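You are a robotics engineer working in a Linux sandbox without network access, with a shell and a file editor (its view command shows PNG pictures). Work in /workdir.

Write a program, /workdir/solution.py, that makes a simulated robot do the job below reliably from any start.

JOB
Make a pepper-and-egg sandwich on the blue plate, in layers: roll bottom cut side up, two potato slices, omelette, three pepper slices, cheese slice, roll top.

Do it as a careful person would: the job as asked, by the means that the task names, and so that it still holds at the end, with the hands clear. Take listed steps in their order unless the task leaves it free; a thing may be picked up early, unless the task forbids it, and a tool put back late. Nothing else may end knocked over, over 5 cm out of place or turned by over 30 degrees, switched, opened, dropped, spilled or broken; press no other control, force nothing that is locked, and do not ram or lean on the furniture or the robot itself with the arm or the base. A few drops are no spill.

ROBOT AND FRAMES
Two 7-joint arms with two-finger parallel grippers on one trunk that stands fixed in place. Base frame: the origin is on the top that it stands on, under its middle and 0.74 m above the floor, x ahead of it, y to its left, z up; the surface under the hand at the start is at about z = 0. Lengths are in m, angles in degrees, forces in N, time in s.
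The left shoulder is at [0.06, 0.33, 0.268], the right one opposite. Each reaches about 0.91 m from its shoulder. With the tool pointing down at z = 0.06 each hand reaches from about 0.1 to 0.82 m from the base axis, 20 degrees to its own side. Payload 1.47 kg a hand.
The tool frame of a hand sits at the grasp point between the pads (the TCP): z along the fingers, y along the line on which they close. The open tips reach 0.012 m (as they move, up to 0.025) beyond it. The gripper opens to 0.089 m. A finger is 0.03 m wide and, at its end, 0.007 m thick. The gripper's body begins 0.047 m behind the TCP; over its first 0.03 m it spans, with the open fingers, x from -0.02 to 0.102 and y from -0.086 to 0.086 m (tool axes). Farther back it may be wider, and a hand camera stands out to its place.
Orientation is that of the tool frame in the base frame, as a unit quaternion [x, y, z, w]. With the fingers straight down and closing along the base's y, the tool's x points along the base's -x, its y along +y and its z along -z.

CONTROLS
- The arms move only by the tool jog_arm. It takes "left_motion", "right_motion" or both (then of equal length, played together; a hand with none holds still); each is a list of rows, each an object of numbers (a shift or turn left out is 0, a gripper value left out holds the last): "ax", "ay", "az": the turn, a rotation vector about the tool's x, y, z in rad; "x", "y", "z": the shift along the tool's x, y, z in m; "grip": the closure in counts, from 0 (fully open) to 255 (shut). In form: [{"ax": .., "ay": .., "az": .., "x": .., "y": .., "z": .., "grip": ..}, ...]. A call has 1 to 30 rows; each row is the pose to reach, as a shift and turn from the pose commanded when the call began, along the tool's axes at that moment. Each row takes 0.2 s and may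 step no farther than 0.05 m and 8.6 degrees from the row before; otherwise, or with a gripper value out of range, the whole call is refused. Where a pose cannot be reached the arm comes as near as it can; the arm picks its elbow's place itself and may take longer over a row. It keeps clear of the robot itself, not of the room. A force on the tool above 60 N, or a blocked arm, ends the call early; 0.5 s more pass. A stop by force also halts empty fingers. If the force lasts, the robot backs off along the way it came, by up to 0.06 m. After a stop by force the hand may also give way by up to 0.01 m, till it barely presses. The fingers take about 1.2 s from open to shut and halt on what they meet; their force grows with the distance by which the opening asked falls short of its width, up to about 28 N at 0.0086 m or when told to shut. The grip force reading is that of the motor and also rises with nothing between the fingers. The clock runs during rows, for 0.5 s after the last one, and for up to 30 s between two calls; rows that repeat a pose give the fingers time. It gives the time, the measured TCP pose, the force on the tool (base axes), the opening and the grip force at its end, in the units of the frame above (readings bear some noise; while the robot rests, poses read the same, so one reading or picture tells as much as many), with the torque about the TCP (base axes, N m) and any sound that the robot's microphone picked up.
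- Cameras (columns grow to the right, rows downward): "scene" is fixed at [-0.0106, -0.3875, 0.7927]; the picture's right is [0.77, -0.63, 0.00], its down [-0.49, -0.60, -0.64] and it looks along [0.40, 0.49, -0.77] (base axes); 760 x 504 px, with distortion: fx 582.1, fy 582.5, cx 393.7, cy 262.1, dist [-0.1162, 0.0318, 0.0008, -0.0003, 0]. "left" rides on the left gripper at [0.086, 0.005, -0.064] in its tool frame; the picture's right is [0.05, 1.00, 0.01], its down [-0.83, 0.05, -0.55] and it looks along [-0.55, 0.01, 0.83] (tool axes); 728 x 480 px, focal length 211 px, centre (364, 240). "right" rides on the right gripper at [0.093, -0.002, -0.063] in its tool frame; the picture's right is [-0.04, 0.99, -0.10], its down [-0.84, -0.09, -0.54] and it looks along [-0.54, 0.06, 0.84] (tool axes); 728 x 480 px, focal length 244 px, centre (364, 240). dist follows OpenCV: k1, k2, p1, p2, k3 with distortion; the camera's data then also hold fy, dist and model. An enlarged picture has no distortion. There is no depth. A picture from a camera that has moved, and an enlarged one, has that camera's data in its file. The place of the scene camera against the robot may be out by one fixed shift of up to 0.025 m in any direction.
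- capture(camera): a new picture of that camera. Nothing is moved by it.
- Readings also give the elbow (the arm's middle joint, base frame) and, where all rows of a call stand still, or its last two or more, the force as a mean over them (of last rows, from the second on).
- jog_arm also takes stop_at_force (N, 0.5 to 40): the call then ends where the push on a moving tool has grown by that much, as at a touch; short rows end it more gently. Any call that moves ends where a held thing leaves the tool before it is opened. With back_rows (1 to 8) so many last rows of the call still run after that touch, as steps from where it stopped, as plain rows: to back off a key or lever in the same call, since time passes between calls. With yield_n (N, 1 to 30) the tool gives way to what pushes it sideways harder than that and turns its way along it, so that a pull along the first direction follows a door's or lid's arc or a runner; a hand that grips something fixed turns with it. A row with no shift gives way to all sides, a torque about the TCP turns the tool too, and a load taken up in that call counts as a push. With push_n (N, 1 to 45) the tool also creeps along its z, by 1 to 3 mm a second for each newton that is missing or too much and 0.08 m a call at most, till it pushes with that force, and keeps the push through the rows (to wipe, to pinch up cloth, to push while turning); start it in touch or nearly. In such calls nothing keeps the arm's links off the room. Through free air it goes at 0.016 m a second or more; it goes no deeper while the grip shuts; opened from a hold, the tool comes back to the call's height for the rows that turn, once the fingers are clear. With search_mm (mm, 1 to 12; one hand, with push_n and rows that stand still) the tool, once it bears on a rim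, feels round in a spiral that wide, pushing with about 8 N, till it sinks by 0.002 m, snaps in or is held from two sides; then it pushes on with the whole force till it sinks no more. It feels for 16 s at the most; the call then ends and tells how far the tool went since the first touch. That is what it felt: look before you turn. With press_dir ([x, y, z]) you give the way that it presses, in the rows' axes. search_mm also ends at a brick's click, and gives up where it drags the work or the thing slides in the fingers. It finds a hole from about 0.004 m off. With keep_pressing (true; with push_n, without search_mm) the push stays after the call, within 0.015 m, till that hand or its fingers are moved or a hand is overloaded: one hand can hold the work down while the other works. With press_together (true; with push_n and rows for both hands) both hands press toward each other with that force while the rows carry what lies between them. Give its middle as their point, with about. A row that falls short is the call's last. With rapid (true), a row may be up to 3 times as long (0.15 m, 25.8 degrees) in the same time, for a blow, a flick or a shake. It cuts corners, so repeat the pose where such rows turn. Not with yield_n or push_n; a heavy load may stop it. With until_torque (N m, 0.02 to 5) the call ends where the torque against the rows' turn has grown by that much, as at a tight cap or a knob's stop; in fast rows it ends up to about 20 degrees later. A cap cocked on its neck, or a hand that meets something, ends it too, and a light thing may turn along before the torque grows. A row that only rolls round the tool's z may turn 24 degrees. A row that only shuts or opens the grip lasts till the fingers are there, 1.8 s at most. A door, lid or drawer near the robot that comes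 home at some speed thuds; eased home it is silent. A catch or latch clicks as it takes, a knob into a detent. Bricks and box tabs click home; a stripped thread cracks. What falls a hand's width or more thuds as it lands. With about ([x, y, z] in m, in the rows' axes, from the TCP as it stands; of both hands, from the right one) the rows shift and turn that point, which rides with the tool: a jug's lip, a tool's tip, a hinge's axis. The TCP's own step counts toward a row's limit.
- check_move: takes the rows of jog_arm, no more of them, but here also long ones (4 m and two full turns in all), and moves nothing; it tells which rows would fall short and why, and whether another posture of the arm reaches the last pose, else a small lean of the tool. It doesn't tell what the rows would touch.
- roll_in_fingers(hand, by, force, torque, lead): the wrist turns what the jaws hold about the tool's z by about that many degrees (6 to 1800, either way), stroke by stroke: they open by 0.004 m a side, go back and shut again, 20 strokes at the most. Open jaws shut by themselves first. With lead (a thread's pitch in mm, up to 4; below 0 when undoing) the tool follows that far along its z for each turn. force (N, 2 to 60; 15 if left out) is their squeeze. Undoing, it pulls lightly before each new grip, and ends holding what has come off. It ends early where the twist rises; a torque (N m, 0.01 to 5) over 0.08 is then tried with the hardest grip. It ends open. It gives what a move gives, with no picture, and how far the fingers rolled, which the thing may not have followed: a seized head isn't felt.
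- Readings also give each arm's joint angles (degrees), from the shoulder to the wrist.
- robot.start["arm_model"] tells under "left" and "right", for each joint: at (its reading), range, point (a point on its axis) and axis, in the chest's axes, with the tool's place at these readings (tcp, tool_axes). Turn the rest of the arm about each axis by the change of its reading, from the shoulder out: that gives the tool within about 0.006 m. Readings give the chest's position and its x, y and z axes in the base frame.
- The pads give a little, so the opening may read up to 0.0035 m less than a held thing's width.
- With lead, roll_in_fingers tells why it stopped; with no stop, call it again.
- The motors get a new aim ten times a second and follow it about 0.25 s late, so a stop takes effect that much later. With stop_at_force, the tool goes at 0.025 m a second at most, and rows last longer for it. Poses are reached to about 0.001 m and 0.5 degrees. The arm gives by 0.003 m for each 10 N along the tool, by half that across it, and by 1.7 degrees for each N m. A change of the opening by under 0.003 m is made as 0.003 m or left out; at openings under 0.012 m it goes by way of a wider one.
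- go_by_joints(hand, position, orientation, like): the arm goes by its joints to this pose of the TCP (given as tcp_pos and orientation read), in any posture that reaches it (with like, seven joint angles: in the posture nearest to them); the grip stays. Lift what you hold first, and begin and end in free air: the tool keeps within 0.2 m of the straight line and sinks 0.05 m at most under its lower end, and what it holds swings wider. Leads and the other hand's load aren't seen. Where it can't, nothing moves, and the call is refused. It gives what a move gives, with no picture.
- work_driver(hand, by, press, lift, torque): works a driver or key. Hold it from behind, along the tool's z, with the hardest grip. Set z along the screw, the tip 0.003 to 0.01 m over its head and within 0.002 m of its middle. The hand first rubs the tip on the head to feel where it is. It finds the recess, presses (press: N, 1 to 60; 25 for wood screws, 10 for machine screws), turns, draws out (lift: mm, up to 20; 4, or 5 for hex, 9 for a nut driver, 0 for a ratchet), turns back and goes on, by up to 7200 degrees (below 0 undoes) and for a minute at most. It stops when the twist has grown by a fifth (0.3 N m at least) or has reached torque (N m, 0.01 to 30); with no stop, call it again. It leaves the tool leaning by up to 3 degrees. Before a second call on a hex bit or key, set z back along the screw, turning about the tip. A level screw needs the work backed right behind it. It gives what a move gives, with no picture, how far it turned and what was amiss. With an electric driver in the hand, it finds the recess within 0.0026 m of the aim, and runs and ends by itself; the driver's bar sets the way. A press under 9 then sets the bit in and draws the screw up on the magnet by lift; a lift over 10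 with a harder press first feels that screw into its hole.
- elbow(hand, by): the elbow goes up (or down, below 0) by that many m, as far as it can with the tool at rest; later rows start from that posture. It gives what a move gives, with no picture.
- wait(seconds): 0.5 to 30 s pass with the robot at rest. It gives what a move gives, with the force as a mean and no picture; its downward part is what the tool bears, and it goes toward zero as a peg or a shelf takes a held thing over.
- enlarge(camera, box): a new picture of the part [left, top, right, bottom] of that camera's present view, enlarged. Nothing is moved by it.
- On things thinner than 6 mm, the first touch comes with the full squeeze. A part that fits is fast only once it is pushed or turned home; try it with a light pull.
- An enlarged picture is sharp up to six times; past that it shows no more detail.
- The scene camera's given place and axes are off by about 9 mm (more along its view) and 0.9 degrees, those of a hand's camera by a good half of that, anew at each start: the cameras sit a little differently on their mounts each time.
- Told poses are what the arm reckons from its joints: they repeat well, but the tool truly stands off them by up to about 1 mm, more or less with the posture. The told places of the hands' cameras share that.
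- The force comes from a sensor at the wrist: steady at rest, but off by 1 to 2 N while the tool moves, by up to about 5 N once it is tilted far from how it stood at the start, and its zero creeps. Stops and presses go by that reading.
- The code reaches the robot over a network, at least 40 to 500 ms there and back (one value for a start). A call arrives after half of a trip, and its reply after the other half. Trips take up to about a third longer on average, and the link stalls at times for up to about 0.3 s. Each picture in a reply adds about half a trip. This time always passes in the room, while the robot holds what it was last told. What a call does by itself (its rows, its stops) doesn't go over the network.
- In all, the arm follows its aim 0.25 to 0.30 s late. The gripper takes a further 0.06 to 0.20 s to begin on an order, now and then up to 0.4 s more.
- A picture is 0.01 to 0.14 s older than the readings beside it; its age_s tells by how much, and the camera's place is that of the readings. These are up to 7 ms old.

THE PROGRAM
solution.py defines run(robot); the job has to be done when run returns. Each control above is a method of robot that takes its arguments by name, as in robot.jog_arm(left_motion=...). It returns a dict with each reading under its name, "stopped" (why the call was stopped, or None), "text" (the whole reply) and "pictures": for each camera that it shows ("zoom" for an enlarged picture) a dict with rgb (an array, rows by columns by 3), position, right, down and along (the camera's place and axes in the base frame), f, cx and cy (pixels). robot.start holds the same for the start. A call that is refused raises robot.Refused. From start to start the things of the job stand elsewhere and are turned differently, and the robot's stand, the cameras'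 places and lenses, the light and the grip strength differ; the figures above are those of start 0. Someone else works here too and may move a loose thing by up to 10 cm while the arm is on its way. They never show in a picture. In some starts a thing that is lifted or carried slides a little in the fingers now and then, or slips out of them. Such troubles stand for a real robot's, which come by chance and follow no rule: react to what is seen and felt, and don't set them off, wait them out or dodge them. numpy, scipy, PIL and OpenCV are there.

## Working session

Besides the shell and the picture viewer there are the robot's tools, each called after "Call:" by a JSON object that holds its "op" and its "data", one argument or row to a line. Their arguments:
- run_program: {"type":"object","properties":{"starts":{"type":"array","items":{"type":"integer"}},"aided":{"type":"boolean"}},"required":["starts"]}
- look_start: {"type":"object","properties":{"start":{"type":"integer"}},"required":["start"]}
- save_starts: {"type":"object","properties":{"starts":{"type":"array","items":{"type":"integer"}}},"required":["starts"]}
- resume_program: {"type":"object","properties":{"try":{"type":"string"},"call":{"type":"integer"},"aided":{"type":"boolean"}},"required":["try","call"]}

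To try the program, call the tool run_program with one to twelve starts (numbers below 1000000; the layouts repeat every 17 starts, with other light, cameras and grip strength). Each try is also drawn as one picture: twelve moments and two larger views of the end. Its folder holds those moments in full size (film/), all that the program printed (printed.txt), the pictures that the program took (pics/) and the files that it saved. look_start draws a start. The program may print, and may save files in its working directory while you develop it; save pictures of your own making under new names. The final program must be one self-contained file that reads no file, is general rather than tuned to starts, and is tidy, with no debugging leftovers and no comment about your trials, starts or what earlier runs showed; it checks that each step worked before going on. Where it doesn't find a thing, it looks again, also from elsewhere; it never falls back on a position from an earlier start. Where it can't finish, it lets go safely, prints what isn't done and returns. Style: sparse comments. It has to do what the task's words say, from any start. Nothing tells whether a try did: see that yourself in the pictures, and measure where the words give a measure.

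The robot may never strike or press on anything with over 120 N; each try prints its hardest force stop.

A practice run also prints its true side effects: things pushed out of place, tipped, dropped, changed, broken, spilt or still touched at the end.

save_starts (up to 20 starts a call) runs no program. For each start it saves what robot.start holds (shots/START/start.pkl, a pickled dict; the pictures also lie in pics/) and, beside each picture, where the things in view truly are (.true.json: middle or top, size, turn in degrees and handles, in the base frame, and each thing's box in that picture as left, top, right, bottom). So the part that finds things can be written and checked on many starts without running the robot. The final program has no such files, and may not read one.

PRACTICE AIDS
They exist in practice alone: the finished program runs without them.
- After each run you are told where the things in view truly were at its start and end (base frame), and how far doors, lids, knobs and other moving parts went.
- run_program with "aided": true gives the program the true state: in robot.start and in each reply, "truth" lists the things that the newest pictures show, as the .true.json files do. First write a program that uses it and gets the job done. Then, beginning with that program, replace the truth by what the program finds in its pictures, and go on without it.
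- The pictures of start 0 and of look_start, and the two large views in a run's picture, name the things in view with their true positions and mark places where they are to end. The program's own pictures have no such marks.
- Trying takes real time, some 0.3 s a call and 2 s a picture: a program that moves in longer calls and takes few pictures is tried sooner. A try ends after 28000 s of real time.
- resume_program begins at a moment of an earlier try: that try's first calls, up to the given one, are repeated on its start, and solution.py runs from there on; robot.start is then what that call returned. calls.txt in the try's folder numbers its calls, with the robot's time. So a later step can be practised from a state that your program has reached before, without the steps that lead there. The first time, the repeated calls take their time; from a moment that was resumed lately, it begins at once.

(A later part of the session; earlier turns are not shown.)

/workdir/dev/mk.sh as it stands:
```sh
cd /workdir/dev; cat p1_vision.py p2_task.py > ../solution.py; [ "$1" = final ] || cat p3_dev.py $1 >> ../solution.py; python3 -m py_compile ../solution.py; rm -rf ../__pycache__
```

```bash
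cd /workdir; bash dev/mk.sh final; cp solution.py dev/final_089.txt; wc -l solution.py; awk 'length>120{print FNR}' solution.py; grep -n "open(\|pickle\|truth\|note(\|print(" solution.py; python3 -m pyflakes solution.py 2>&1 | head; diff dev/final_077.txt solution.py
```

```text
1204 solution.py
1187:                print(f"Trying again: {setback}.")
1200:        print(f"Not finished: {trouble}. Still to be laid: {', '.join(PARTS[part][0].name for part in cook.to_do())}.")
1204:        print(f"The hands are not back at their resting places: {trouble}.")
python3.13: No module named pyflakes
2a3
> from contextlib import suppress
411a413,416
> class OutOfReach(Setback):
>     """A move fell short."""
> 
> 
417a423
> ROOMY = 0.38                                                  # so far ahead a hand can turn freely
480,482c486,488
<         """How far a place lies inside the ring that this hand reaches from above."""
<         radius = np.linalg.norm(pos[:2] - self.shoulder)
<         return min(radius - 0.2, 0.71 - radius, 0.06)
---
>         """How far a place lies inside the ring that this hand reaches from above, and clear of the other arm."""
>         radius, apart = (np.linalg.norm(pos[:2] - self.shoulder * [1, side]) for side in (1, -1))
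>         return min(radius - 0.2, 0.71 - radius, 4 * (apart - 0.18), 0.06)
552c558
<                 raise Setback(f"the {self.side} hand does not reach {pos.round(3)}")
---
>                 raise OutOfReach(f"the {self.side} hand does not reach {pos.round(3)}")
567,568c573,586
<         if self.pos[2] < TRAVEL_HEIGHT - 0.02:
<             self.move(above(self.pos, TRAVEL_HEIGHT - 0.01), step=0.025)
---
>         """Goes straight up, edging outward where the other arm's shoulder is in the way."""
>         for _ in range(5):
>             if self.pos[2] > TRAVEL_HEIGHT - 0.02:
>                 return
>             try:
>                 self.move(above(self.pos, TRAVEL_HEIGHT - 0.01), step=0.025)
>             except Setback:
>                 self.feel(self.pos + [0.02 * np.sign(ROOMY - self.pos[0]), 0, 0], 4.0, 3 * MM)
>         raise Setback(f"the {self.side} hand cannot rise")
> 
>     def detour(self, pos, rot):
>         """Poses that lead to that one, turning only where there is room."""
>         roomy = np.r_[ROOMY, 0.7 * self.pos[1], max(self.pos[2], pos[2])]
>         return (roomy, self.rot), (roomy, rot), (pos, rot)
577,578c595,597
<             self.raise_elbow()
<             self.move(above(pos, TRAVEL_HEIGHT), rot)
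---
>             for pose in self.detour(above(pos, TRAVEL_HEIGHT), rot):
>                 self.raise_elbow()
>                 self.move(*pose)
659c678,679
<         """Where the TCP is when the finger tips stand that high over the thing's underside."""
---
>         """Where the TCP is when the finger tips stand that high over the thing's underside.
>         Leaning fingers hold by their lower corners, so these go toward the middle."""
661c681,683
<         return self.foot + up * (height + abs(rot[:, 0] @ up) * FINGER_WIDTH / 2) - rot[:, 2] * tip_reach(opening)
---
>         slope = rot[:, 0] @ up
>         offset = up * abs(slope) + (rot[:, 0] - up * slope) * np.clip(4 * slope, -1, 1)
>         return self.foot + up * height + offset * FINGER_WIDTH / 2 - rot[:, 2] * tip_reach(opening)
696c718,719
<         self.roll_openings = {BOTTOM: 0, LID: 0}
---
>         self.roll_widths = {BOTTOM: 0, LID: 0}
>         self.deeper = 0.0
767,768c790,794
<         return (support(thing, views)[1] > least
<                 and refit(thing, views, slack((2, 2, 1), yaw=2, size=0.005), (2, 1.5, 1))[0] < SURE - 0.15)
---
>         if support(thing, views)[1] <= least:
>             return False
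>         score, seen = refit(thing, views, slack((3, 2, 1), yaw=2, size=0.005), (2.5, 1.5, 1),
>                             LENGTHWISE if thing in self.stack else (0,))
>         return score < SURE - 0.15 or np.linalg.norm(seen.pos - thing.pos) > 0.015
844c870
<         """Sets down what the hand still holds, right where it is, and lifts the open hand."""
---
>         """Sets down what the hand still holds, about where it is, and lifts the open hand."""
847c873,876
<             hand.feel(np.r_[hand.pos[:2], self.board], step=3 * MM)
---
>             for share in (0, 0.15, 0.3):
>                 with suppress(OutOfReach):
>                     hand.feel(np.r_[hand.pos[0] + share * (ROOMY - hand.pos[0]), hand.pos[1], self.board], step=3 * MM)
>                     break
901c930
<         twists = [turn(flip) @ turn(lean, "y") for flip in (0, 180) for lean in range(-20, 31, 10)]
---
>         twists = [turn(flip) @ turn(lean, "y") for flip in (0, 180) for lean in (-30, -25, -20, -10, 0, 10, 20, 30)]
947a977,983
>     def roll_opening(self, kind, width, share):
>         """The opening for a roll half, with the finger tips at that share of its height. A dent counts little."""
>         width = self.roll_widths[kind] = max(width, self.roll_widths[kind] - 0.6 * MM)
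>         if kind is LID:
>             width *= np.interp(share, *zip(*DOME))
>         return width - PINCH[kind] - min(self.deeper, 6 * MM)
> 
965,966d1000
<         if thing.kind in self.roll_openings:  # a roll that has kept a dent is not pinched deeper by as much
<             asked = closed = self.roll_openings[thing.kind] = max(asked, self.roll_openings[thing.kind] - 0.6 * MM)
985a1020,1021
>         if thing.kind in self.roll_widths:
>             asked = closed = self.roll_opening(thing.kind, grip.width, short / height)
986a1023
>         uphill = rot[:, 1] * np.clip(6 * rot[2, 1], -1, 1) * PINCH[thing.kind] / 2  # so it stays on what it leans on
988c1025
<             hand.move(hand.pos + up * (tip_reach(closed) - tip_reach(grip.opening) + spare))
---
>             hand.move(hand.pos + up * (tip_reach(closed) - tip_reach(grip.opening) + spare) + uphill)
990c1027
<             hand.move(grip.tcp(rot, spare, closed))
---
>             hand.move(grip.tcp(rot, spare, closed) + uphill)
998a1036
>         self.deeper += np.interp(hand.squeeze, (0.5, 3), (2.5 * MM, 0))  # after a faint grip, any next one is firmer
1053,1054c1091,1097
<         if not self.hand.is_at(above(pos, self.hand.pos[2]), rot):
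<             self.carry(held, above(pos, self.hand.pos[2]), rot, 0.04, turn(self.plate.yaw)[:, 0])
---
>         goal, heading = above(pos, self.hand.pos[2]), turn(self.plate.yaw)[:, 0]
>         try:
>             if not self.hand.is_at(goal, rot):
>                 self.carry(held, goal, rot, 0.04, heading)
>         except OutOfReach:
>             for pose in self.hand.detour(goal, rot):
>                 self.carry(held, *pose, 0.04)
1124c1167
<         self.doubts = 0
---
>         self.doubts, self.deeper = 0, 0.0
```

Call:
{"op": "run_program", "data": {
  "starts": [612012,612013,612014,612015,612016,714000,714001,714002,714003,714004,714005,714006]
}}

```text
start 612012: the program ran to its end; ended at 516 s after 284 calls; force stops 0; side effects: none; picture: runs/089_start612012/film.png
truly, at the start (base frame, m): roll bottom middle [0.489, 0.071, 0.008], turned 96.0 degrees; potato slice middle [0.295, -0.342, 0.015], turned -78.0 degrees; potato slice middle [0.37, -0.341, 0.015], turned -88.0 degrees; omelette middle [0.225, -0.268, 0.017], turned -88.0 degrees; roasted pepper slice middle [0.295, -0.217, 0.014], turned -78.0 degrees; roasted pepper slice middle [0.349, -0.186, 0.014], turned -110.0 degrees; roasted pepper slice middle [0.38, -0.235, 0.014], turned -92.0 degrees; cheese slice middle [0.224, 0.213, 0.033], turned 12.0 degrees; roll top middle [0.402, 0.28, 0.019], turned -64.0 degrees; blue oval plate middle [0.297, -0.009, 0.014], turned -85.0 degrees; beech cutting board middle [0.314, -0.03, -0.001], turned -91.0 degrees; black griddle middle [0.291, -0.26, 0.012], turned 87.0 degrees; cheddar block middle [0.226, 0.216, 0.018], turned 18.0 degrees
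truly, at the end (base frame, m): roll bottom middle [0.297, -0.009, 0.018], turned 95.0 degrees; potato slice middle [0.293, 0.028, 0.033], turned -84.0 degrees; potato slice middle [0.3, -0.045, 0.033], turned -83.0 degrees; omelette middle [0.297, -0.009, 0.046], turned -85.0 degrees; roasted pepper slice middle [0.291, 0.028, 0.058], turned -175.0 degrees; roasted pepper slice middle [0.3, -0.043, 0.058], turned 6.0 degrees; roasted pepper slice middle [0.295, -0.007, 0.058], turned -175.0 degrees; cheese slice middle [0.297, -0.008, 0.065], turned 94.0 degrees; roll top middle [0.297, -0.008, 0.081], turned -85.0 degrees; blue oval plate middle [0.297, -0.009, 0.014], turned -85.0 degrees; beech cutting board middle [0.314, -0.03, -0.001], turned -91.0 degrees; black griddle middle [0.291, -0.26, 0.012], turned 87.0 degrees; cheddar block middle [0.226, 0.216, 0.018], turned 18.0 degrees
Trying again: the potato slice is no longer where it was seen.

start 612013: the program ran to its end; ended at 610 s after 298 calls; force stops 0; side effects: none; picture: runs/089_start612013/film.png
truly, at the start (base frame, m): roll bottom middle [0.517, 0.211, 0.008], turned -73.0 degrees; potato slice middle [0.359, -0.336, 0.021], turned 146.0 degrees; potato slice middle [0.453, -0.311, 0.021], turned -156.0 degrees; omelette middle [0.292, -0.249, 0.023], turned -102.0 degrees; roasted pepper slice middle [0.357, -0.212, 0.02], turned -93.0 degrees; roasted pepper slice middle [0.405, -0.199, 0.02], turned -73.0 degrees; roasted pepper slice middle [0.456, -0.203, 0.02], turned 102.0 degrees; cheese slice middle [0.254, 0.196, 0.037], turned 2.0 degrees; roll top middle [0.382, 0.247, 0.025], turned 123.0 degrees; blue oval plate middle [0.315, -0.001, 0.02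], turned -97.0 degrees; black griddle middle [0.356, -0.261, 0.019], turned 91.0 degrees; beech cutting board middle [0.346, -0.041, 0.006], turned -87.0 degrees; cheddar block middle [0.25, 0.197, 0.023], turned -152.0 degrees; napkin middle [0.2, -0.578, 0.017], its own corners [[0.245, -0.545, 0.0], [0.301, -0.616, 0.0], [0.204, -0.647, 0.0], [0.108, -0.461, 0.0]], 33% lying open
truly, at the end (base frame, m): roll bottom middle [0.315, -0.001, 0.025], turned -96.0 degrees; potato slice middle [0.312, -0.037, 0.039], turned 136.0 degrees; omelette middle [0.315, -0.002, 0.052], turned -96.0 degrees; roasted pepper slice middle [0.317, -0.001, 0.063], turned -6.0 degrees; roasted pepper slice middle [0.321, 0.035, 0.063], turned -6.0 degrees; roasted pepper slice middle [0.311, -0.037, 0.063], turned 173.0 degrees; cheese slice middle [0.315, -0.001, 0.07], turned -96.0 degrees; roll top middle [0.316, 0.0, 0.086], turned 84.0 degrees; blue oval plate middle [0.315, -0.001, 0.02], turned -97.0 degrees; black griddle middle [0.356, -0.261, 0.019], turned 91.0 degrees; beech cutting board middle [0.346, -0.041, 0.006], turned -87.0 degrees; cheddar block middle [0.25, 0.197, 0.023], turned -152.0 degrees; napkin middle [0.2, -0.578, 0.017], its own corners [[0.245, -0.545, 0.0], [0.301, -0.616, 0.0], [0.204, -0.647, 0.0], [0.108, -0.461, 0.0]], 33% lying open
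Trying again: the roll bottom has something in the fingers' way.

start 612014: the program ran to its end; ended at 507 s after 286 calls; force stops 0; side effects: none; picture: runs/089_start612014/film.png
truly, at the start (base frame, m): roll bottom middle [0.436, 0.239, 0.012], turned -35.0 degrees; potato slice middle [0.343, -0.29, 0.013], turned -120.0 degrees; potato slice middle [0.41, -0.312, 0.013], turned -22.0 degrees; omelette middle [0.253, -0.256, 0.015], turned 89.0 degrees; roasted pepper slice middle [0.319, -0.198, 0.012], turned -82.0 degrees; roasted pepper slice middle [0.367, -0.191, 0.012], turned 112.0 degrees; roasted pepper slice middle [0.418, -0.155, 0.012], turned 105.0 degrees; cheese slice middle [0.229, 0.207, 0.03], turned 113.0 degrees; roll top middle [0.317, 0.23, 0.017], turned 98.0 degrees; blue oval plate middle [0.283, 0.022, 0.012], turned -102.0 degrees; black griddle middle [0.322, -0.243, 0.01], turned 97.0 degrees; cheddar block middle [0.224, 0.208, 0.015], turned 107.0 degrees; beech cutting board middle [0.312, -0.016, -0.002], turned -88.0 degrees
truly, at the end (base frame, m): roll bottom middle [0.284, 0.021, 0.017], turned -102.0 degrees; potato slice middle [0.277, -0.014, 0.031], turned -100.0 degrees; potato slice middle [0.292, 0.058, 0.031], turned -100.0 degrees; omelette middle [0.285, 0.024, 0.044], turned 78.0 degrees; roasted pepper slice middle [0.294, 0.057, 0.056], turned -11.0 degrees; roasted pepper slice middle [0.284, 0.022, 0.056], turned -11.0 degrees; roasted pepper slice middle [0.277, -0.014, 0.056], turned -13.0 degrees; cheese slice middle [0.284, 0.022, 0.063], turned -102.0 degrees; roll top middle [0.284, 0.021, 0.079], turned 78.0 degrees; blue oval plate middle [0.283, 0.022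, 0.012], turned -102.0 degrees; black griddle middle [0.322, -0.243, 0.01], turned 97.0 degrees; cheddar block middle [0.224, 0.208, 0.015], turned 107.0 degrees; beech cutting board middle [0.312, -0.016, -0.002], turned -88.0 degrees
Trying again: the pepper slice is no longer where it was seen.

start 612015: the program ran to its end; ended at 732 s after 346 calls; force stops 0; side effects: none; picture: runs/089_start612015/film.png
truly, at the start (base frame, m): roll bottom middle [0.471, 0.027, 0.011], turned -93.0 degrees; potato slice middle [0.421, -0.306, 0.012], turned 12.0 degrees; potato slice middle [0.504, -0.287, 0.012], turned -14.0 degrees; omelette middle [0.327, -0.256, 0.014], turned -88.0 degrees; roasted pepper slice middle [0.369, -0.179, 0.011], turned -43.0 degrees; roasted pepper slice middle [0.432, -0.179, 0.011], turned -68.0 degrees; roasted pepper slice middle [0.475, -0.165, 0.011], turned 138.0 degrees; cheese slice middle [0.232, 0.188, 0.027], turned 111.0 degrees; roll top middle [0.316, 0.263, 0.016], turned -35.0 degrees; blue oval plate middle [0.34, -0.004, 0.011], turned -79.0 degrees; black griddle middle [0.397, -0.254, 0.009], turned 101.0 degrees; beech cutting board middle [0.38, -0.036, -0.003], turned -82.0 degrees; cheddar block middle [0.228, 0.187, 0.013], turned -84.0 degrees
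truly, at the end (base frame, m): roll bottom middle [0.341, -0.004, 0.016], turned -79.0 degrees; potato slice middle [0.334, 0.033, 0.029], turned 102.0 degrees; omelette middle [0.342, -0.004, 0.042], turned -79.0 degrees; roasted pepper slice middle [0.336, 0.033, 0.054], turned 11.0 degrees; roasted pepper slice middle [0.35, -0.037, 0.054], turned 11.0 degrees; roasted pepper slice middle [0.341, -0.002, 0.054], turned -169.0 degrees; cheese slice middle [0.341, -0.002, 0.061], turned -79.0 degrees; roll top middle [0.342, -0.002, 0.077], turned -79.0 degrees; blue oval plate middle [0.34, -0.004, 0.011], turned -79.0 degrees; black griddle middle [0.397, -0.254, 0.009], turned 101.0 degrees; beech cutting board middle [0.38, -0.036, -0.003], turned -82.0 degrees; cheddar block middle [0.229, 0.188, 0.013], turned -84.0 degrees
Trying again: the cheese slice slipped out of the fingers.
Trying again: the cheese slice slipped out of the fingers.

start 612016: the program ran to its end; ended at 540 s after 281 calls; force stops 0; side effects: none; picture: runs/089_start612016/film.png
truly, at the start (base frame, m): roll bottom middle [0.55, 0.145, 0.01], turned 51.0 degrees; potato slice middle [0.336, -0.313, 0.015], turned 149.0 degrees; potato slice middle [0.411, -0.296, 0.015], turned -28.0 degrees; omelette middle [0.264, -0.225, 0.016], turned -98.0 degrees; roasted pepper slice middle [0.349, -0.164, 0.013], turned 68.0 degrees; roasted pepper slice middle [0.382, -0.189, 0.013], turned 47.0 degrees; roasted pepper slice middle [0.438, -0.199, 0.013], turned -150.0 degrees; cheese slice middle [0.3, 0.245, 0.033], turned -104.0 degrees; roll top middle [0.4, 0.252, 0.019], turned -84.0 degrees; blue oval plate middle [0.341, 0.025, 0.014], turned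 -92.0 degrees; black griddle middle [0.334, -0.233, 0.011], turned 84.0 degrees; cheddar block middle [0.296, 0.247, 0.018], turned 84.0 degrees; beech cutting board middle [0.362, -0.008, 0.0], turned -96.0 degrees
truly, at the end (base frame, m): roll bottom middle [0.341, 0.026, 0.019], turned -92.0 degrees; potato slice middle [0.339, -0.009, 0.033], turned 179.0 degrees; potato slice middle [0.341, 0.064, 0.033], turned -91.0 degrees; omelette middle [0.34, 0.024, 0.046], turned -92.0 degrees; roasted pepper slice middle [0.34, 0.027, 0.058], turned 179.0 degrees; roasted pepper slice middle [0.337, -0.008, 0.058], turned 178.0 degrees; roasted pepper slice middle [0.34, 0.062, 0.058], turned -2.0 degrees; cheese slice middle [0.34, 0.027, 0.065], turned -92.0 degrees; roll top middle [0.34, 0.027, 0.081], turned -91.0 degrees; blue oval plate middle [0.341, 0.025, 0.014], turned -92.0 degrees; black griddle middle [0.334, -0.233, 0.011], turned 84.0 degrees; cheddar block middle [0.296, 0.247, 0.018], turned 84.0 degrees; beech cutting board middle [0.362, -0.008, 0.0], turned -96.0 degrees

start 714000: the program ran to its end; ended at 571 s after 302 calls; force stops 0; side effects: none; picture: runs/089_start714000/film.png
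truly, at the start (base frame, m): roll bottom middle [0.545, 0.188, 0.009], turned 91.0 degrees; potato slice middle [0.345, -0.279, 0.021], turned -19.0 degrees; potato slice middle [0.44, -0.273, 0.021], turned -7.0 degrees; omelette middle [0.261, -0.18, 0.023], turned 91.0 degrees; roasted pepper slice middle [0.33, -0.156, 0.02], turned -48.0 degrees; roasted pepper slice middle [0.376, -0.144, 0.02], turned 125.0 degrees; roasted pepper slice middle [0.446, -0.178, 0.02], turned -83.0 degrees; cheese slice middle [0.245, 0.243, 0.038], turned 107.0 degrees; roll top middle [0.168, 0.214, 0.019], turned 90.0 degrees; blue oval plate middle [0.312, 0.048, 0.02], turned -74.0 degrees; black griddle middle [0.339, -0.207, 0.018], turned 87.0 degrees; beech cutting board middle [0.34, 0.001, 0.006], turned -89.0 degrees; cheddar block middle [0.242, 0.247, 0.024], turned 97.0 degrees
truly, at the end (base frame, m): roll bottom middle [0.312, 0.048, 0.025], turned 106.0 degrees; potato slice middle [0.322, 0.014, 0.039], turned -74.0 degrees; potato slice middle [0.303, 0.083, 0.039], turned 107.0 degrees; omelette middle [0.31, 0.057, 0.052], turned 106.0 degrees; roasted pepper slice middle [0.314, 0.048, 0.064], turned 16.0 degrees; roasted pepper slice middle [0.304, 0.083, 0.064], turned -164.0 degrees; roasted pepper slice middle [0.323, 0.013, 0.064], turned 16.0 degrees; cheese slice middle [0.313, 0.048, 0.071], turned 106.0 degrees; roll top middle [0.313, 0.048, 0.087], turned 106.0 degrees; blue oval plate middle [0.312, 0.048, 0.02], turned -74.0 degrees; black griddle middle [0.339, -0.207, 0.018], turned 87.0 degrees; beech cutting board middle [0.34, 0.001, 0.006], turned -89.0 degrees; cheddar block middle [0.242, 0.247, 0.024], turned 97.0 degrees
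Trying again: the roll top did not touch down at the height expected.

start 714001: the program ran to its end; ended at 536 s after 273 calls; force stops 0; side effects: none; picture: runs/089_start714001/film.png
truly, at the start (base frame, m): roll bottom middle [0.339, 0.295, 0.018], turned 87.0 degrees; potato slice middle [0.315, -0.305, 0.019], turned 137.0 degrees; potato slice middle [0.389, -0.345, 0.019], turned -23.0 degrees; omelette middle [0.237, -0.266, 0.021], turned 88.0 degrees; roasted pepper slice middle [0.318, -0.204, 0.018], turned -98.0 degrees; roasted pepper slice middle [0.363, -0.228, 0.018], turned -69.0 degrees; roasted pepper slice middle [0.406, -0.235, 0.018], turned 120.0 degrees; cheese slice middle [0.232, 0.186, 0.037], turned -99.0 degrees; roll top middle [0.46, -0.044, 0.02], turned 71.0 degrees; blue oval plate middle [0.287, -0.008, 0.018], turned -104.0 degrees; black griddle middle [0.306, -0.266, 0.016], turned 90.0 degrees; beech cutting board middle [0.305, -0.043, 0.004], turned -90.0 degrees
truly, at the end (base frame, m): roll bottom middle [0.288, -0.007, 0.023], turned 77.0 degrees; potato slice middle [0.296, 0.029, 0.037], turned 77.0 degrees; potato slice middle [0.279, -0.041, 0.037], turned -101.0 degrees; omelette middle [0.288, -0.006, 0.05], turned 77.0 degrees; roasted pepper slice middle [0.297, 0.028, 0.062], turned -13.0 degrees; roasted pepper slice middle [0.278, -0.041, 0.062], turned 168.0 degrees; cheese slice middle [0.287, -0.006, 0.069], turned -103.0 degrees; roll top middle [0.287, -0.007, 0.085], turned 77.0 degrees; blue oval plate middle [0.288, -0.008, 0.018], turned -104.0 degrees; black griddle middle [0.306, -0.266, 0.016], turned 90.0 degrees; beech cutting board middle [0.305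, -0.043, 0.004], turned -90.0 degrees; cheddar block middle [0.23, 0.187, 0.022], turned 92.0 degrees

start 714002: the program ran to its end; ended at 602 s after 309 calls; force stops 0; side effects: none; picture: runs/089_start714002/film.png
truly, at the start (base frame, m): roll bottom middle [0.471, -0.017, 0.008], turned -88.0 degrees; potato slice middle [0.287, -0.359, 0.021], turned 34.0 degrees; potato slice middle [0.385, -0.368, 0.021], turned -12.0 degrees; omelette middle [0.219, -0.293, 0.023], turned -87.0 degrees; roasted pepper slice middle [0.292, -0.241, 0.02], turned -95.0 degrees; roasted pepper slice middle [0.339, -0.252, 0.02], turned 118.0 degrees; roasted pepper slice middle [0.385, -0.236, 0.02], turned 116.0 degrees; cheese slice middle [0.197, 0.18, 0.036], turned -93.0 degrees; roll top middle [0.272, 0.179, 0.025], turned 80.0 degrees; blue oval plate middle [0.261, -0.046, 0.02], turned -91.0 degrees; black griddle middle [0.29, -0.293, 0.018], turned 89.0 degrees; beech cutting board middle [0.289, -0.065, 0.006], turned -91.0 degrees; cheddar block middle [0.202, 0.182, 0.023], turned 89.0 degrees
truly, at the end (base frame, m): roll bottom middle [0.261, -0.047, 0.025], turned -90.0 degrees; potato slice middle [0.262, -0.011, 0.038], turned 91.0 degrees; potato slice middle [0.261, -0.083, 0.038], turned 92.0 degrees; omelette middle [0.262, -0.048, 0.051], turned -90.0 degrees; roasted pepper slice middle [0.26, -0.083, 0.063], turned -1.0 degrees; roasted pepper slice middle [0.26, -0.046, 0.063], turned 1.0 degrees; roasted pepper slice middle [0.261, -0.01, 0.063], turned 0.0 degrees; roll top middle [0.262, -0.046, 0.085], turned 90.0 degrees; blue oval plate middle [0.261, -0.046, 0.02], turned -91.0 degrees; black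 griddle middle [0.29, -0.293, 0.018], turned 89.0 degrees; beech cutting board middle [0.289, -0.065, 0.006], turned -91.0 degrees; cheddar block middle [0.202, 0.182, 0.023], turned 89.0 degrees
Trying again: the roll bottom has something in the fingers' way.

start 714003: the program ran to its end; ended at 552 s after 276 calls; force stops 0; side effects: none; picture: runs/089_start714003/film.png
truly, at the start (base frame, m): roll bottom middle [0.398, 0.196, 0.016], turned 91.0 degrees; potato slice middle [0.371, -0.256, 0.017], turned 105.0 degrees; potato slice middle [0.443, -0.268, 0.017], turned -19.0 degrees; omelette middle [0.279, -0.233, 0.019], turned 90.0 degrees; roasted pepper slice middle [0.331, -0.16, 0.015], turned -76.0 degrees; roasted pepper slice middle [0.385, -0.179, 0.015], turned -89.0 degrees; roasted pepper slice middle [0.429, -0.133, 0.015], turned 135.0 degrees; cheese slice middle [0.222, 0.249, 0.035], turned -87.0 degrees; roll top middle [0.307, 0.277, 0.021], turned 111.0 degrees; blue oval plate middle [0.289, 0.052, 0.016], turned -101.0 degrees; black griddle middle [0.343, -0.217, 0.014], turned 104.0 degrees; beech cutting board middle [0.319, 0.016, 0.001], turned -85.0 degrees; cheddar block middle [0.222, 0.252, 0.02], turned 102.0 degrees
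truly, at the end (base frame, m): roll bottom middle [0.29, 0.052, 0.02], turned 80.0 degrees; potato slice middle [0.297, 0.087, 0.035], turned 79.0 degrees; omelette middle [0.291, 0.052, 0.048], turned 80.0 degrees; roasted pepper slice middle [0.291, 0.052, 0.059], turned -10.0 degrees; roasted pepper slice middle [0.298, 0.088, 0.059], turned -10.0 degrees; roasted pepper slice middle [0.284, 0.018, 0.059], turned -11.0 degrees; cheese slice middle [0.29, 0.053, 0.066], turned -101.0 degrees; roll top middle [0.29, 0.052, 0.082], turned 79.0 degrees; blue oval plate middle [0.289, 0.052, 0.016], turned -101.0 degrees; black griddle middle [0.343, -0.217, 0.014], turned 104.0 degrees; beech cutting board middle [0.319, 0.016, 0.001], turned -85.0 degrees; cheddar block middle [0.222, 0.252, 0.02], turned 102.0 degrees

start 714004: the program ran to its end; ended at 680 s after 333 calls; force stops 0; side effects: none; picture: runs/089_start714004/film.png
truly, at the start (base frame, m): roll bottom middle [0.531, 0.015, 0.007], turned 113.0 degrees; potato slice middle [0.413, -0.276, 0.012], turned 68.0 degrees; potato slice middle [0.427, -0.2, 0.012], turned -121.0 degrees; omelette middle [0.343, -0.354, 0.014], turned -168.0 degrees; roasted pepper slice middle [0.287, -0.29, 0.011], turned -15.0 degrees; roasted pepper slice middle [0.284, -0.24, 0.011], turned 180.0 degrees; roasted pepper slice middle [0.294, -0.191, 0.011], turned 168.0 degrees; cheese slice middle [0.297, 0.199, 0.029], turned -174.0 degrees; roll top middle [0.465, 0.294, 0.016], turned -10.0 degrees; blue oval plate middle [0.322, -0.023, 0.011], turned -76.0 degrees; black griddle middle [0.363, -0.284, 0.009], turned -177.0 degrees; cheddar block middle [0.294, 0.194, 0.014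], turned 161.0 degrees; beech cutting board middle [0.366, -0.052, -0.004], turned -93.0 degrees
truly, at the end (base frame, m): roll bottom middle [0.323, -0.022, 0.015], turned 104.0 degrees; potato slice middle [0.314, 0.013, 0.029], turned 105.0 degrees; potato slice middle [0.332, -0.058, 0.029], turned -74.0 degrees; omelette middle [0.323, -0.024, 0.042], turned -76.0 degrees; roasted pepper slice middle [0.323, -0.022, 0.054], turned -165.0 degrees; roasted pepper slice middle [0.313, 0.014, 0.054], turned 14.0 degrees; roasted pepper slice middle [0.329, -0.057, 0.054], turned -166.0 degrees; cheese slice middle [0.322, -0.022, 0.062], turned -76.0 degrees; roll top middle [0.322, -0.021, 0.078], turned -76.0 degrees; blue oval plate middle [0.322, -0.023, 0.011], turned -76.0 degrees; black griddle middle [0.363, -0.284, 0.009], turned -177.0 degrees; cheddar block middle [0.294, 0.194, 0.014], turned 161.0 degrees; beech cutting board middle [0.366, -0.052, -0.004], turned -93.0 degrees
Trying again: the omelette has something in the fingers' way.
Trying again: the pepper slice is no longer where it was seen.

start 714005: the program ran to its end; ended at 586 s after 266 calls; force stops 0; side effects: none; picture: runs/089_start714005/film.png
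truly, at the start (base frame, m): roll bottom middle [0.523, 0.082, 0.006], turned 148.0 degrees; potato slice middle [0.319, -0.36, 0.011], turned -24.0 degrees; potato slice middle [0.406, -0.358, 0.011], turned 11.0 degrees; omelette middle [0.252, -0.319, 0.013], turned -92.0 degrees; roasted pepper slice middle [0.313, -0.282, 0.01], turned -111.0 degrees; roasted pepper slice middle [0.358, -0.269, 0.01], turned 58.0 degrees; roasted pepper slice middle [0.433, -0.26, 0.01], turned -79.0 degrees; cheese slice middle [0.272, 0.159, 0.027], turned -65.0 degrees; roll top middle [0.408, 0.25, 0.015], turned 67.0 degrees; blue oval plate middle [0.311, -0.05, 0.01], turned -105.0 degrees; black griddle middle [0.315, -0.308, 0.008], turned 88.0 degrees; cheddar block middle [0.277, 0.157, 0.013], turned 117.0 degrees; beech cutting board middle [0.334, -0.083, -0.004], turned -92.0 degrees
truly, at the end (base frame, m): roll bottom middle [0.312, -0.051, 0.015], turned 74.0 degrees; potato slice middle [0.303, -0.084, 0.029], turned 74.0 degrees; omelette middle [0.312, -0.052, 0.042], turned -106.0 degrees; roasted pepper slice middle [0.314, -0.049, 0.054], turned -15.0 degrees; roasted pepper slice middle [0.322, -0.015, 0.054], turned 165.0 degrees; roasted pepper slice middle [0.302, -0.085, 0.054], turned -17.0 degrees; cheese slice middle [0.313, -0.05, 0.061], turned -106.0 degrees; roll top middle [0.312, -0.05, 0.077], turned 75.0 degrees; blue oval plate middle [0.311, -0.051, 0.01], turned -105.0 degrees; black griddle middle [0.315, -0.308, 0.008], turned 88.0 degrees; cheddar block middle [0.277, 0.157, 0.013], turned 117.0 degrees; beech cutting board middle [0.334, -0.083, -0.004], turned -92.0 degrees

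start 714006: the program ran to its end; ended at 584 s after 309 calls; force stops 0; side effects: none; picture: runs/089_start714006/film.png
truly, at the start (base frame, m): roll bottom middle [0.313, -0.407, 0.023], turned -173.0 degrees; potato slice middle [0.339, -0.327, 0.019], turned 120.0 degrees; potato slice middle [0.381, -0.26, 0.019], turned -76.0 degrees; omelette middle [0.393, 0.209, 0.018], turned -85.0 degrees; roasted pepper slice middle [0.25, -0.348, 0.019], turned -4.0 degrees; roasted pepper slice middle [0.261, -0.308, 0.019], turned -15.0 degrees; roasted pepper slice middle [0.251, -0.246, 0.019], turned 9.0 degrees; cheese slice middle [0.274, 0.156, 0.037], turned -108.0 degrees; roll top middle [0.459, 0.037, 0.024], turned -149.0 degrees; blue oval plate middle [0.301, -0.067, 0.019], turned -110.0 degrees; beech cutting board middle [0.336, -0.081, 0.004], turned -95.0 degrees; black griddle middle [0.305, -0.34, 0.016], turned 177.0 degrees; napkin middle [0.075, -0.577, 0.016], its own corners [[0.126, -0.554, -0.001], [0.166, -0.635, -0.001], [0.065, -0.645, -0.001], [0.008, -0.444, -0.001]], 33% lying open; cheddar block middle [0.276, 0.161, 0.022], turned 78.0 degrees
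truly, at the end (base frame, m): roll bottom middle [0.301, -0.067, 0.024], turned -109.0 degrees; potato slice middle [0.289, -0.102, 0.038], turned -107.0 degrees; omelette middle [0.302, -0.067, 0.05], turned -110.0 degrees; roasted pepper slice middle [0.312, -0.033, 0.062], turned 160.0 degrees; roasted pepper slice middle [0.302, -0.067, 0.062], turned -20.0 degrees; roasted pepper slice middle [0.288, -0.102, 0.062], turned -19.0 degrees; cheese slice middle [0.304, -0.066, 0.069], turned -110.0 degrees; roll top middle [0.302, -0.067, 0.085], turned -109.0 degrees; blue oval plate middle [0.301, -0.067, 0.019], turned -110.0 degrees; beech cutting board middle [0.336, -0.081, 0.004], turned -95.0 degrees; black griddle middle [0.305, -0.34, 0.016], turned 177.0 degrees; napkin middle [0.075, -0.577, 0.016], its own corners [[0.126, -0.554, -0.001], [0.166, -0.635, -0.001], [0.065, -0.645, -0.001], [0.008, -0.444, -0.001]], 33% lying open; cheddar block middle [0.276, 0.161, 0.022], turned 78.0 degrees
Trying again: the roll bottom has something in the fingers' way.
```

```bash
cd /workdir; cat dev/layers.py; for d in runs/089*; do echo $d $(ls $d/pics/*.png | wc -l); done; python3 - <<'E'
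import glob,cv2,numpy as np
fs=sorted(glob.glob('/workdir/runs/089_start714000/pics/*.png'))
ims=[]
for f in [fs[28]]+fs[-8:]:
    im=cv2.imread(f)[:,130:600].copy(); cv2.putText(im,f.split('/')[-1],(5,20),0,0.6,(255,255,255),2); ims.append(im)
cv2.imwrite('/workdir/dev/o.png',np.vstack([np.hstack(ims[k:k+3]) for k in range(0,9,3)]))
E
```

```text
import sys,glob,cv2,json,numpy as np
cols=[]
for d in sorted(glob.glob('/workdir/runs/'+sys.argv[1])):
    fs=sorted(glob.glob(d+'/pics/*.png'),key=lambda f:int(f.split('/')[-1].split('_')[0]))
    extra=dict(a.split('=') for a in sys.argv[2:]).get(d.split('start')[-1],'0,0').split(',')
    ims=[]
    for k in (-25-int(extra[0]),-9-int(extra[1]),-1):
        im=cv2.imread(fs[k])[70:330,234:494]; im=(255*(im/255.)**0.7).astype(np.uint8)
        im=cv2.resize(im,(190,190),interpolation=cv2.INTER_AREA); ims.append(im)
    cv2.putText(ims[0],d.split('start')[-1],(4,16),0,.55,(255,255,255),2); cols.append(np.vstack(ims)); print(d[-3:],len(fs),end='; ')
cv2.imwrite('/workdir/dev/o.png',np.hstack(cols))
runs/089_start612012 53
runs/089_start612013 53
runs/089_start612014 53
runs/089_start612015 59
runs/089_start612016 49
runs/089_start714000 51
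runs/089_start714001 49
runs/089_start714002 53
runs/089_start714003 49
runs/089_start714004 57
runs/089_start714005 49
runs/089_start714006 53
```

View /workdir/dev/o.png

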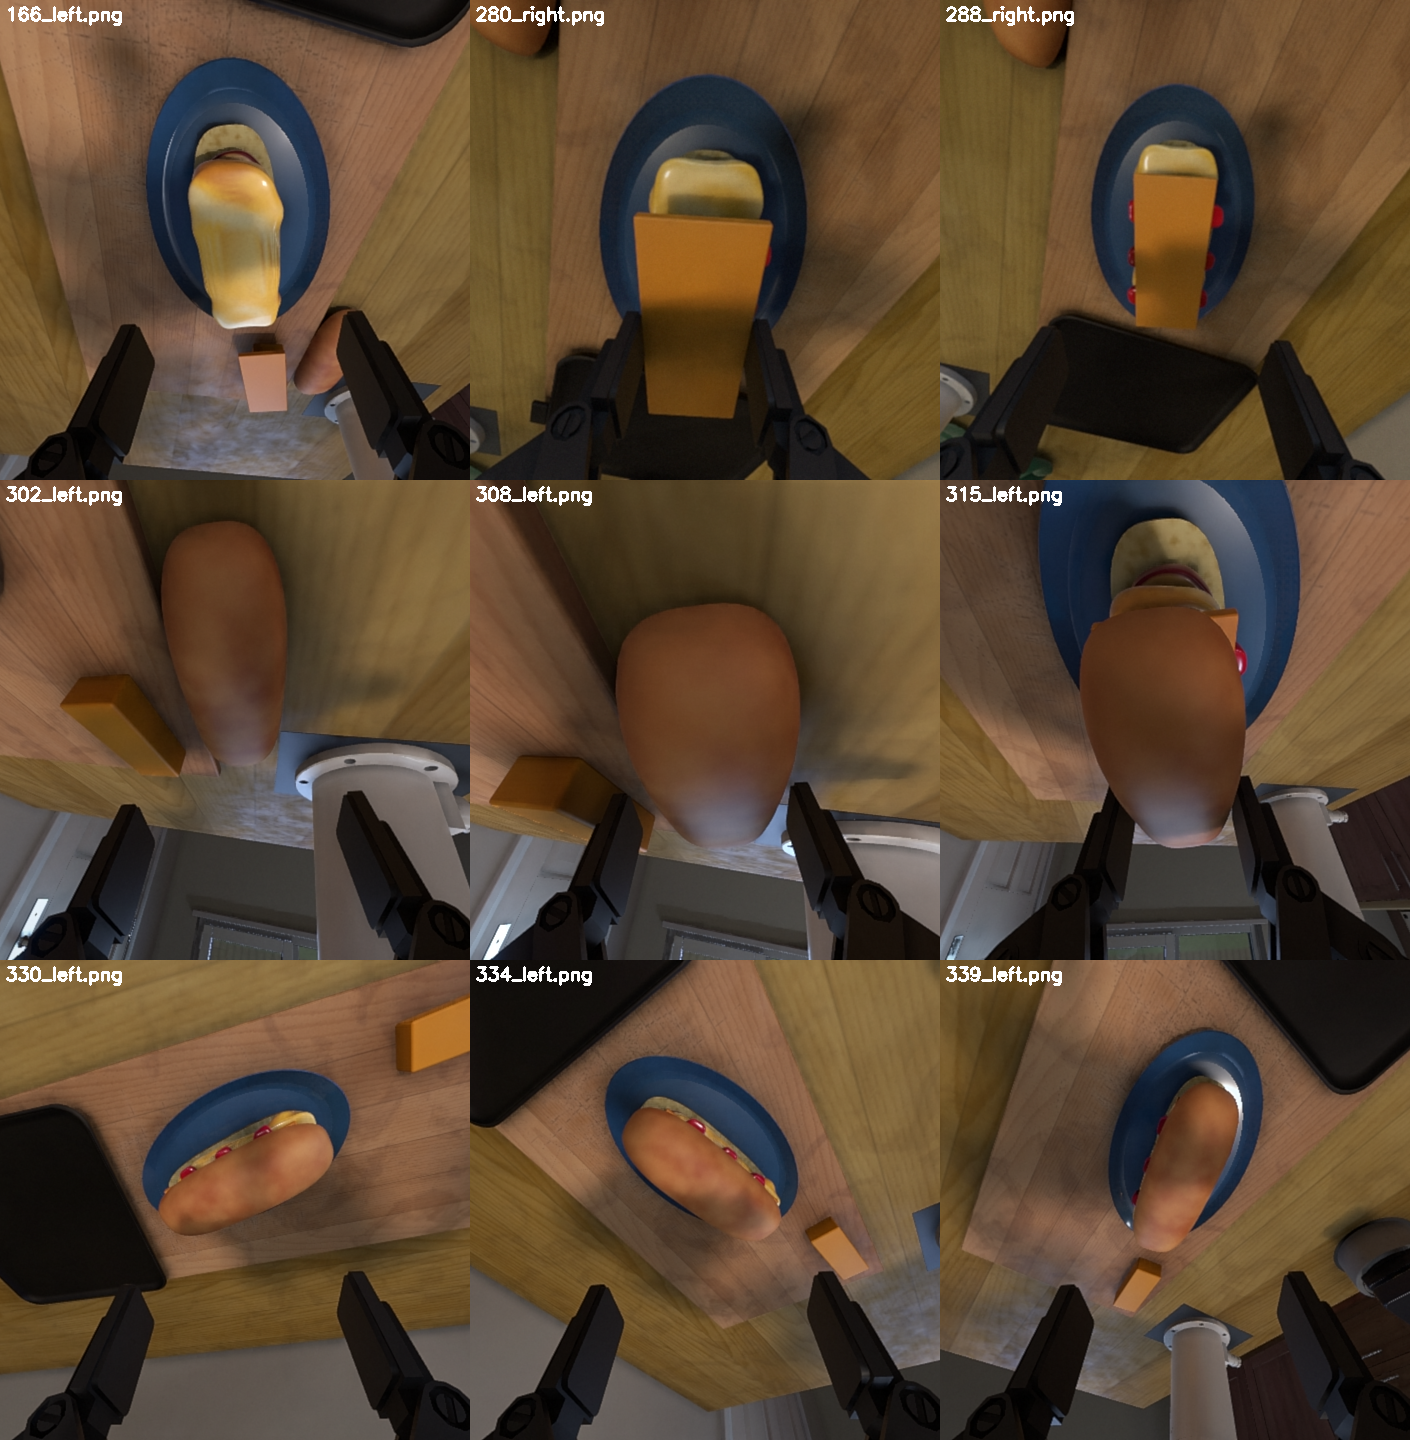

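```bash
cd /workdir; python3 dev/layers.py '089*' 612014=4,0 612015=10,10 714000=2,2 714004=8,0; python3 - <<'E'
import cv2,numpy as np
im=cv2.imread('/workdir/dev/o.png'); w=im.shape[1]//2
cv2.imwrite('/workdir/dev/o.png',np.vstack([im[:,:w],im[:,w:]]))
E
```

```text
012 53; 013 53; 014 53; 015 59; 016 49; 000 51; 001 49; 002 53; 003 49; 004 57; 005 49; 006 53; 
```

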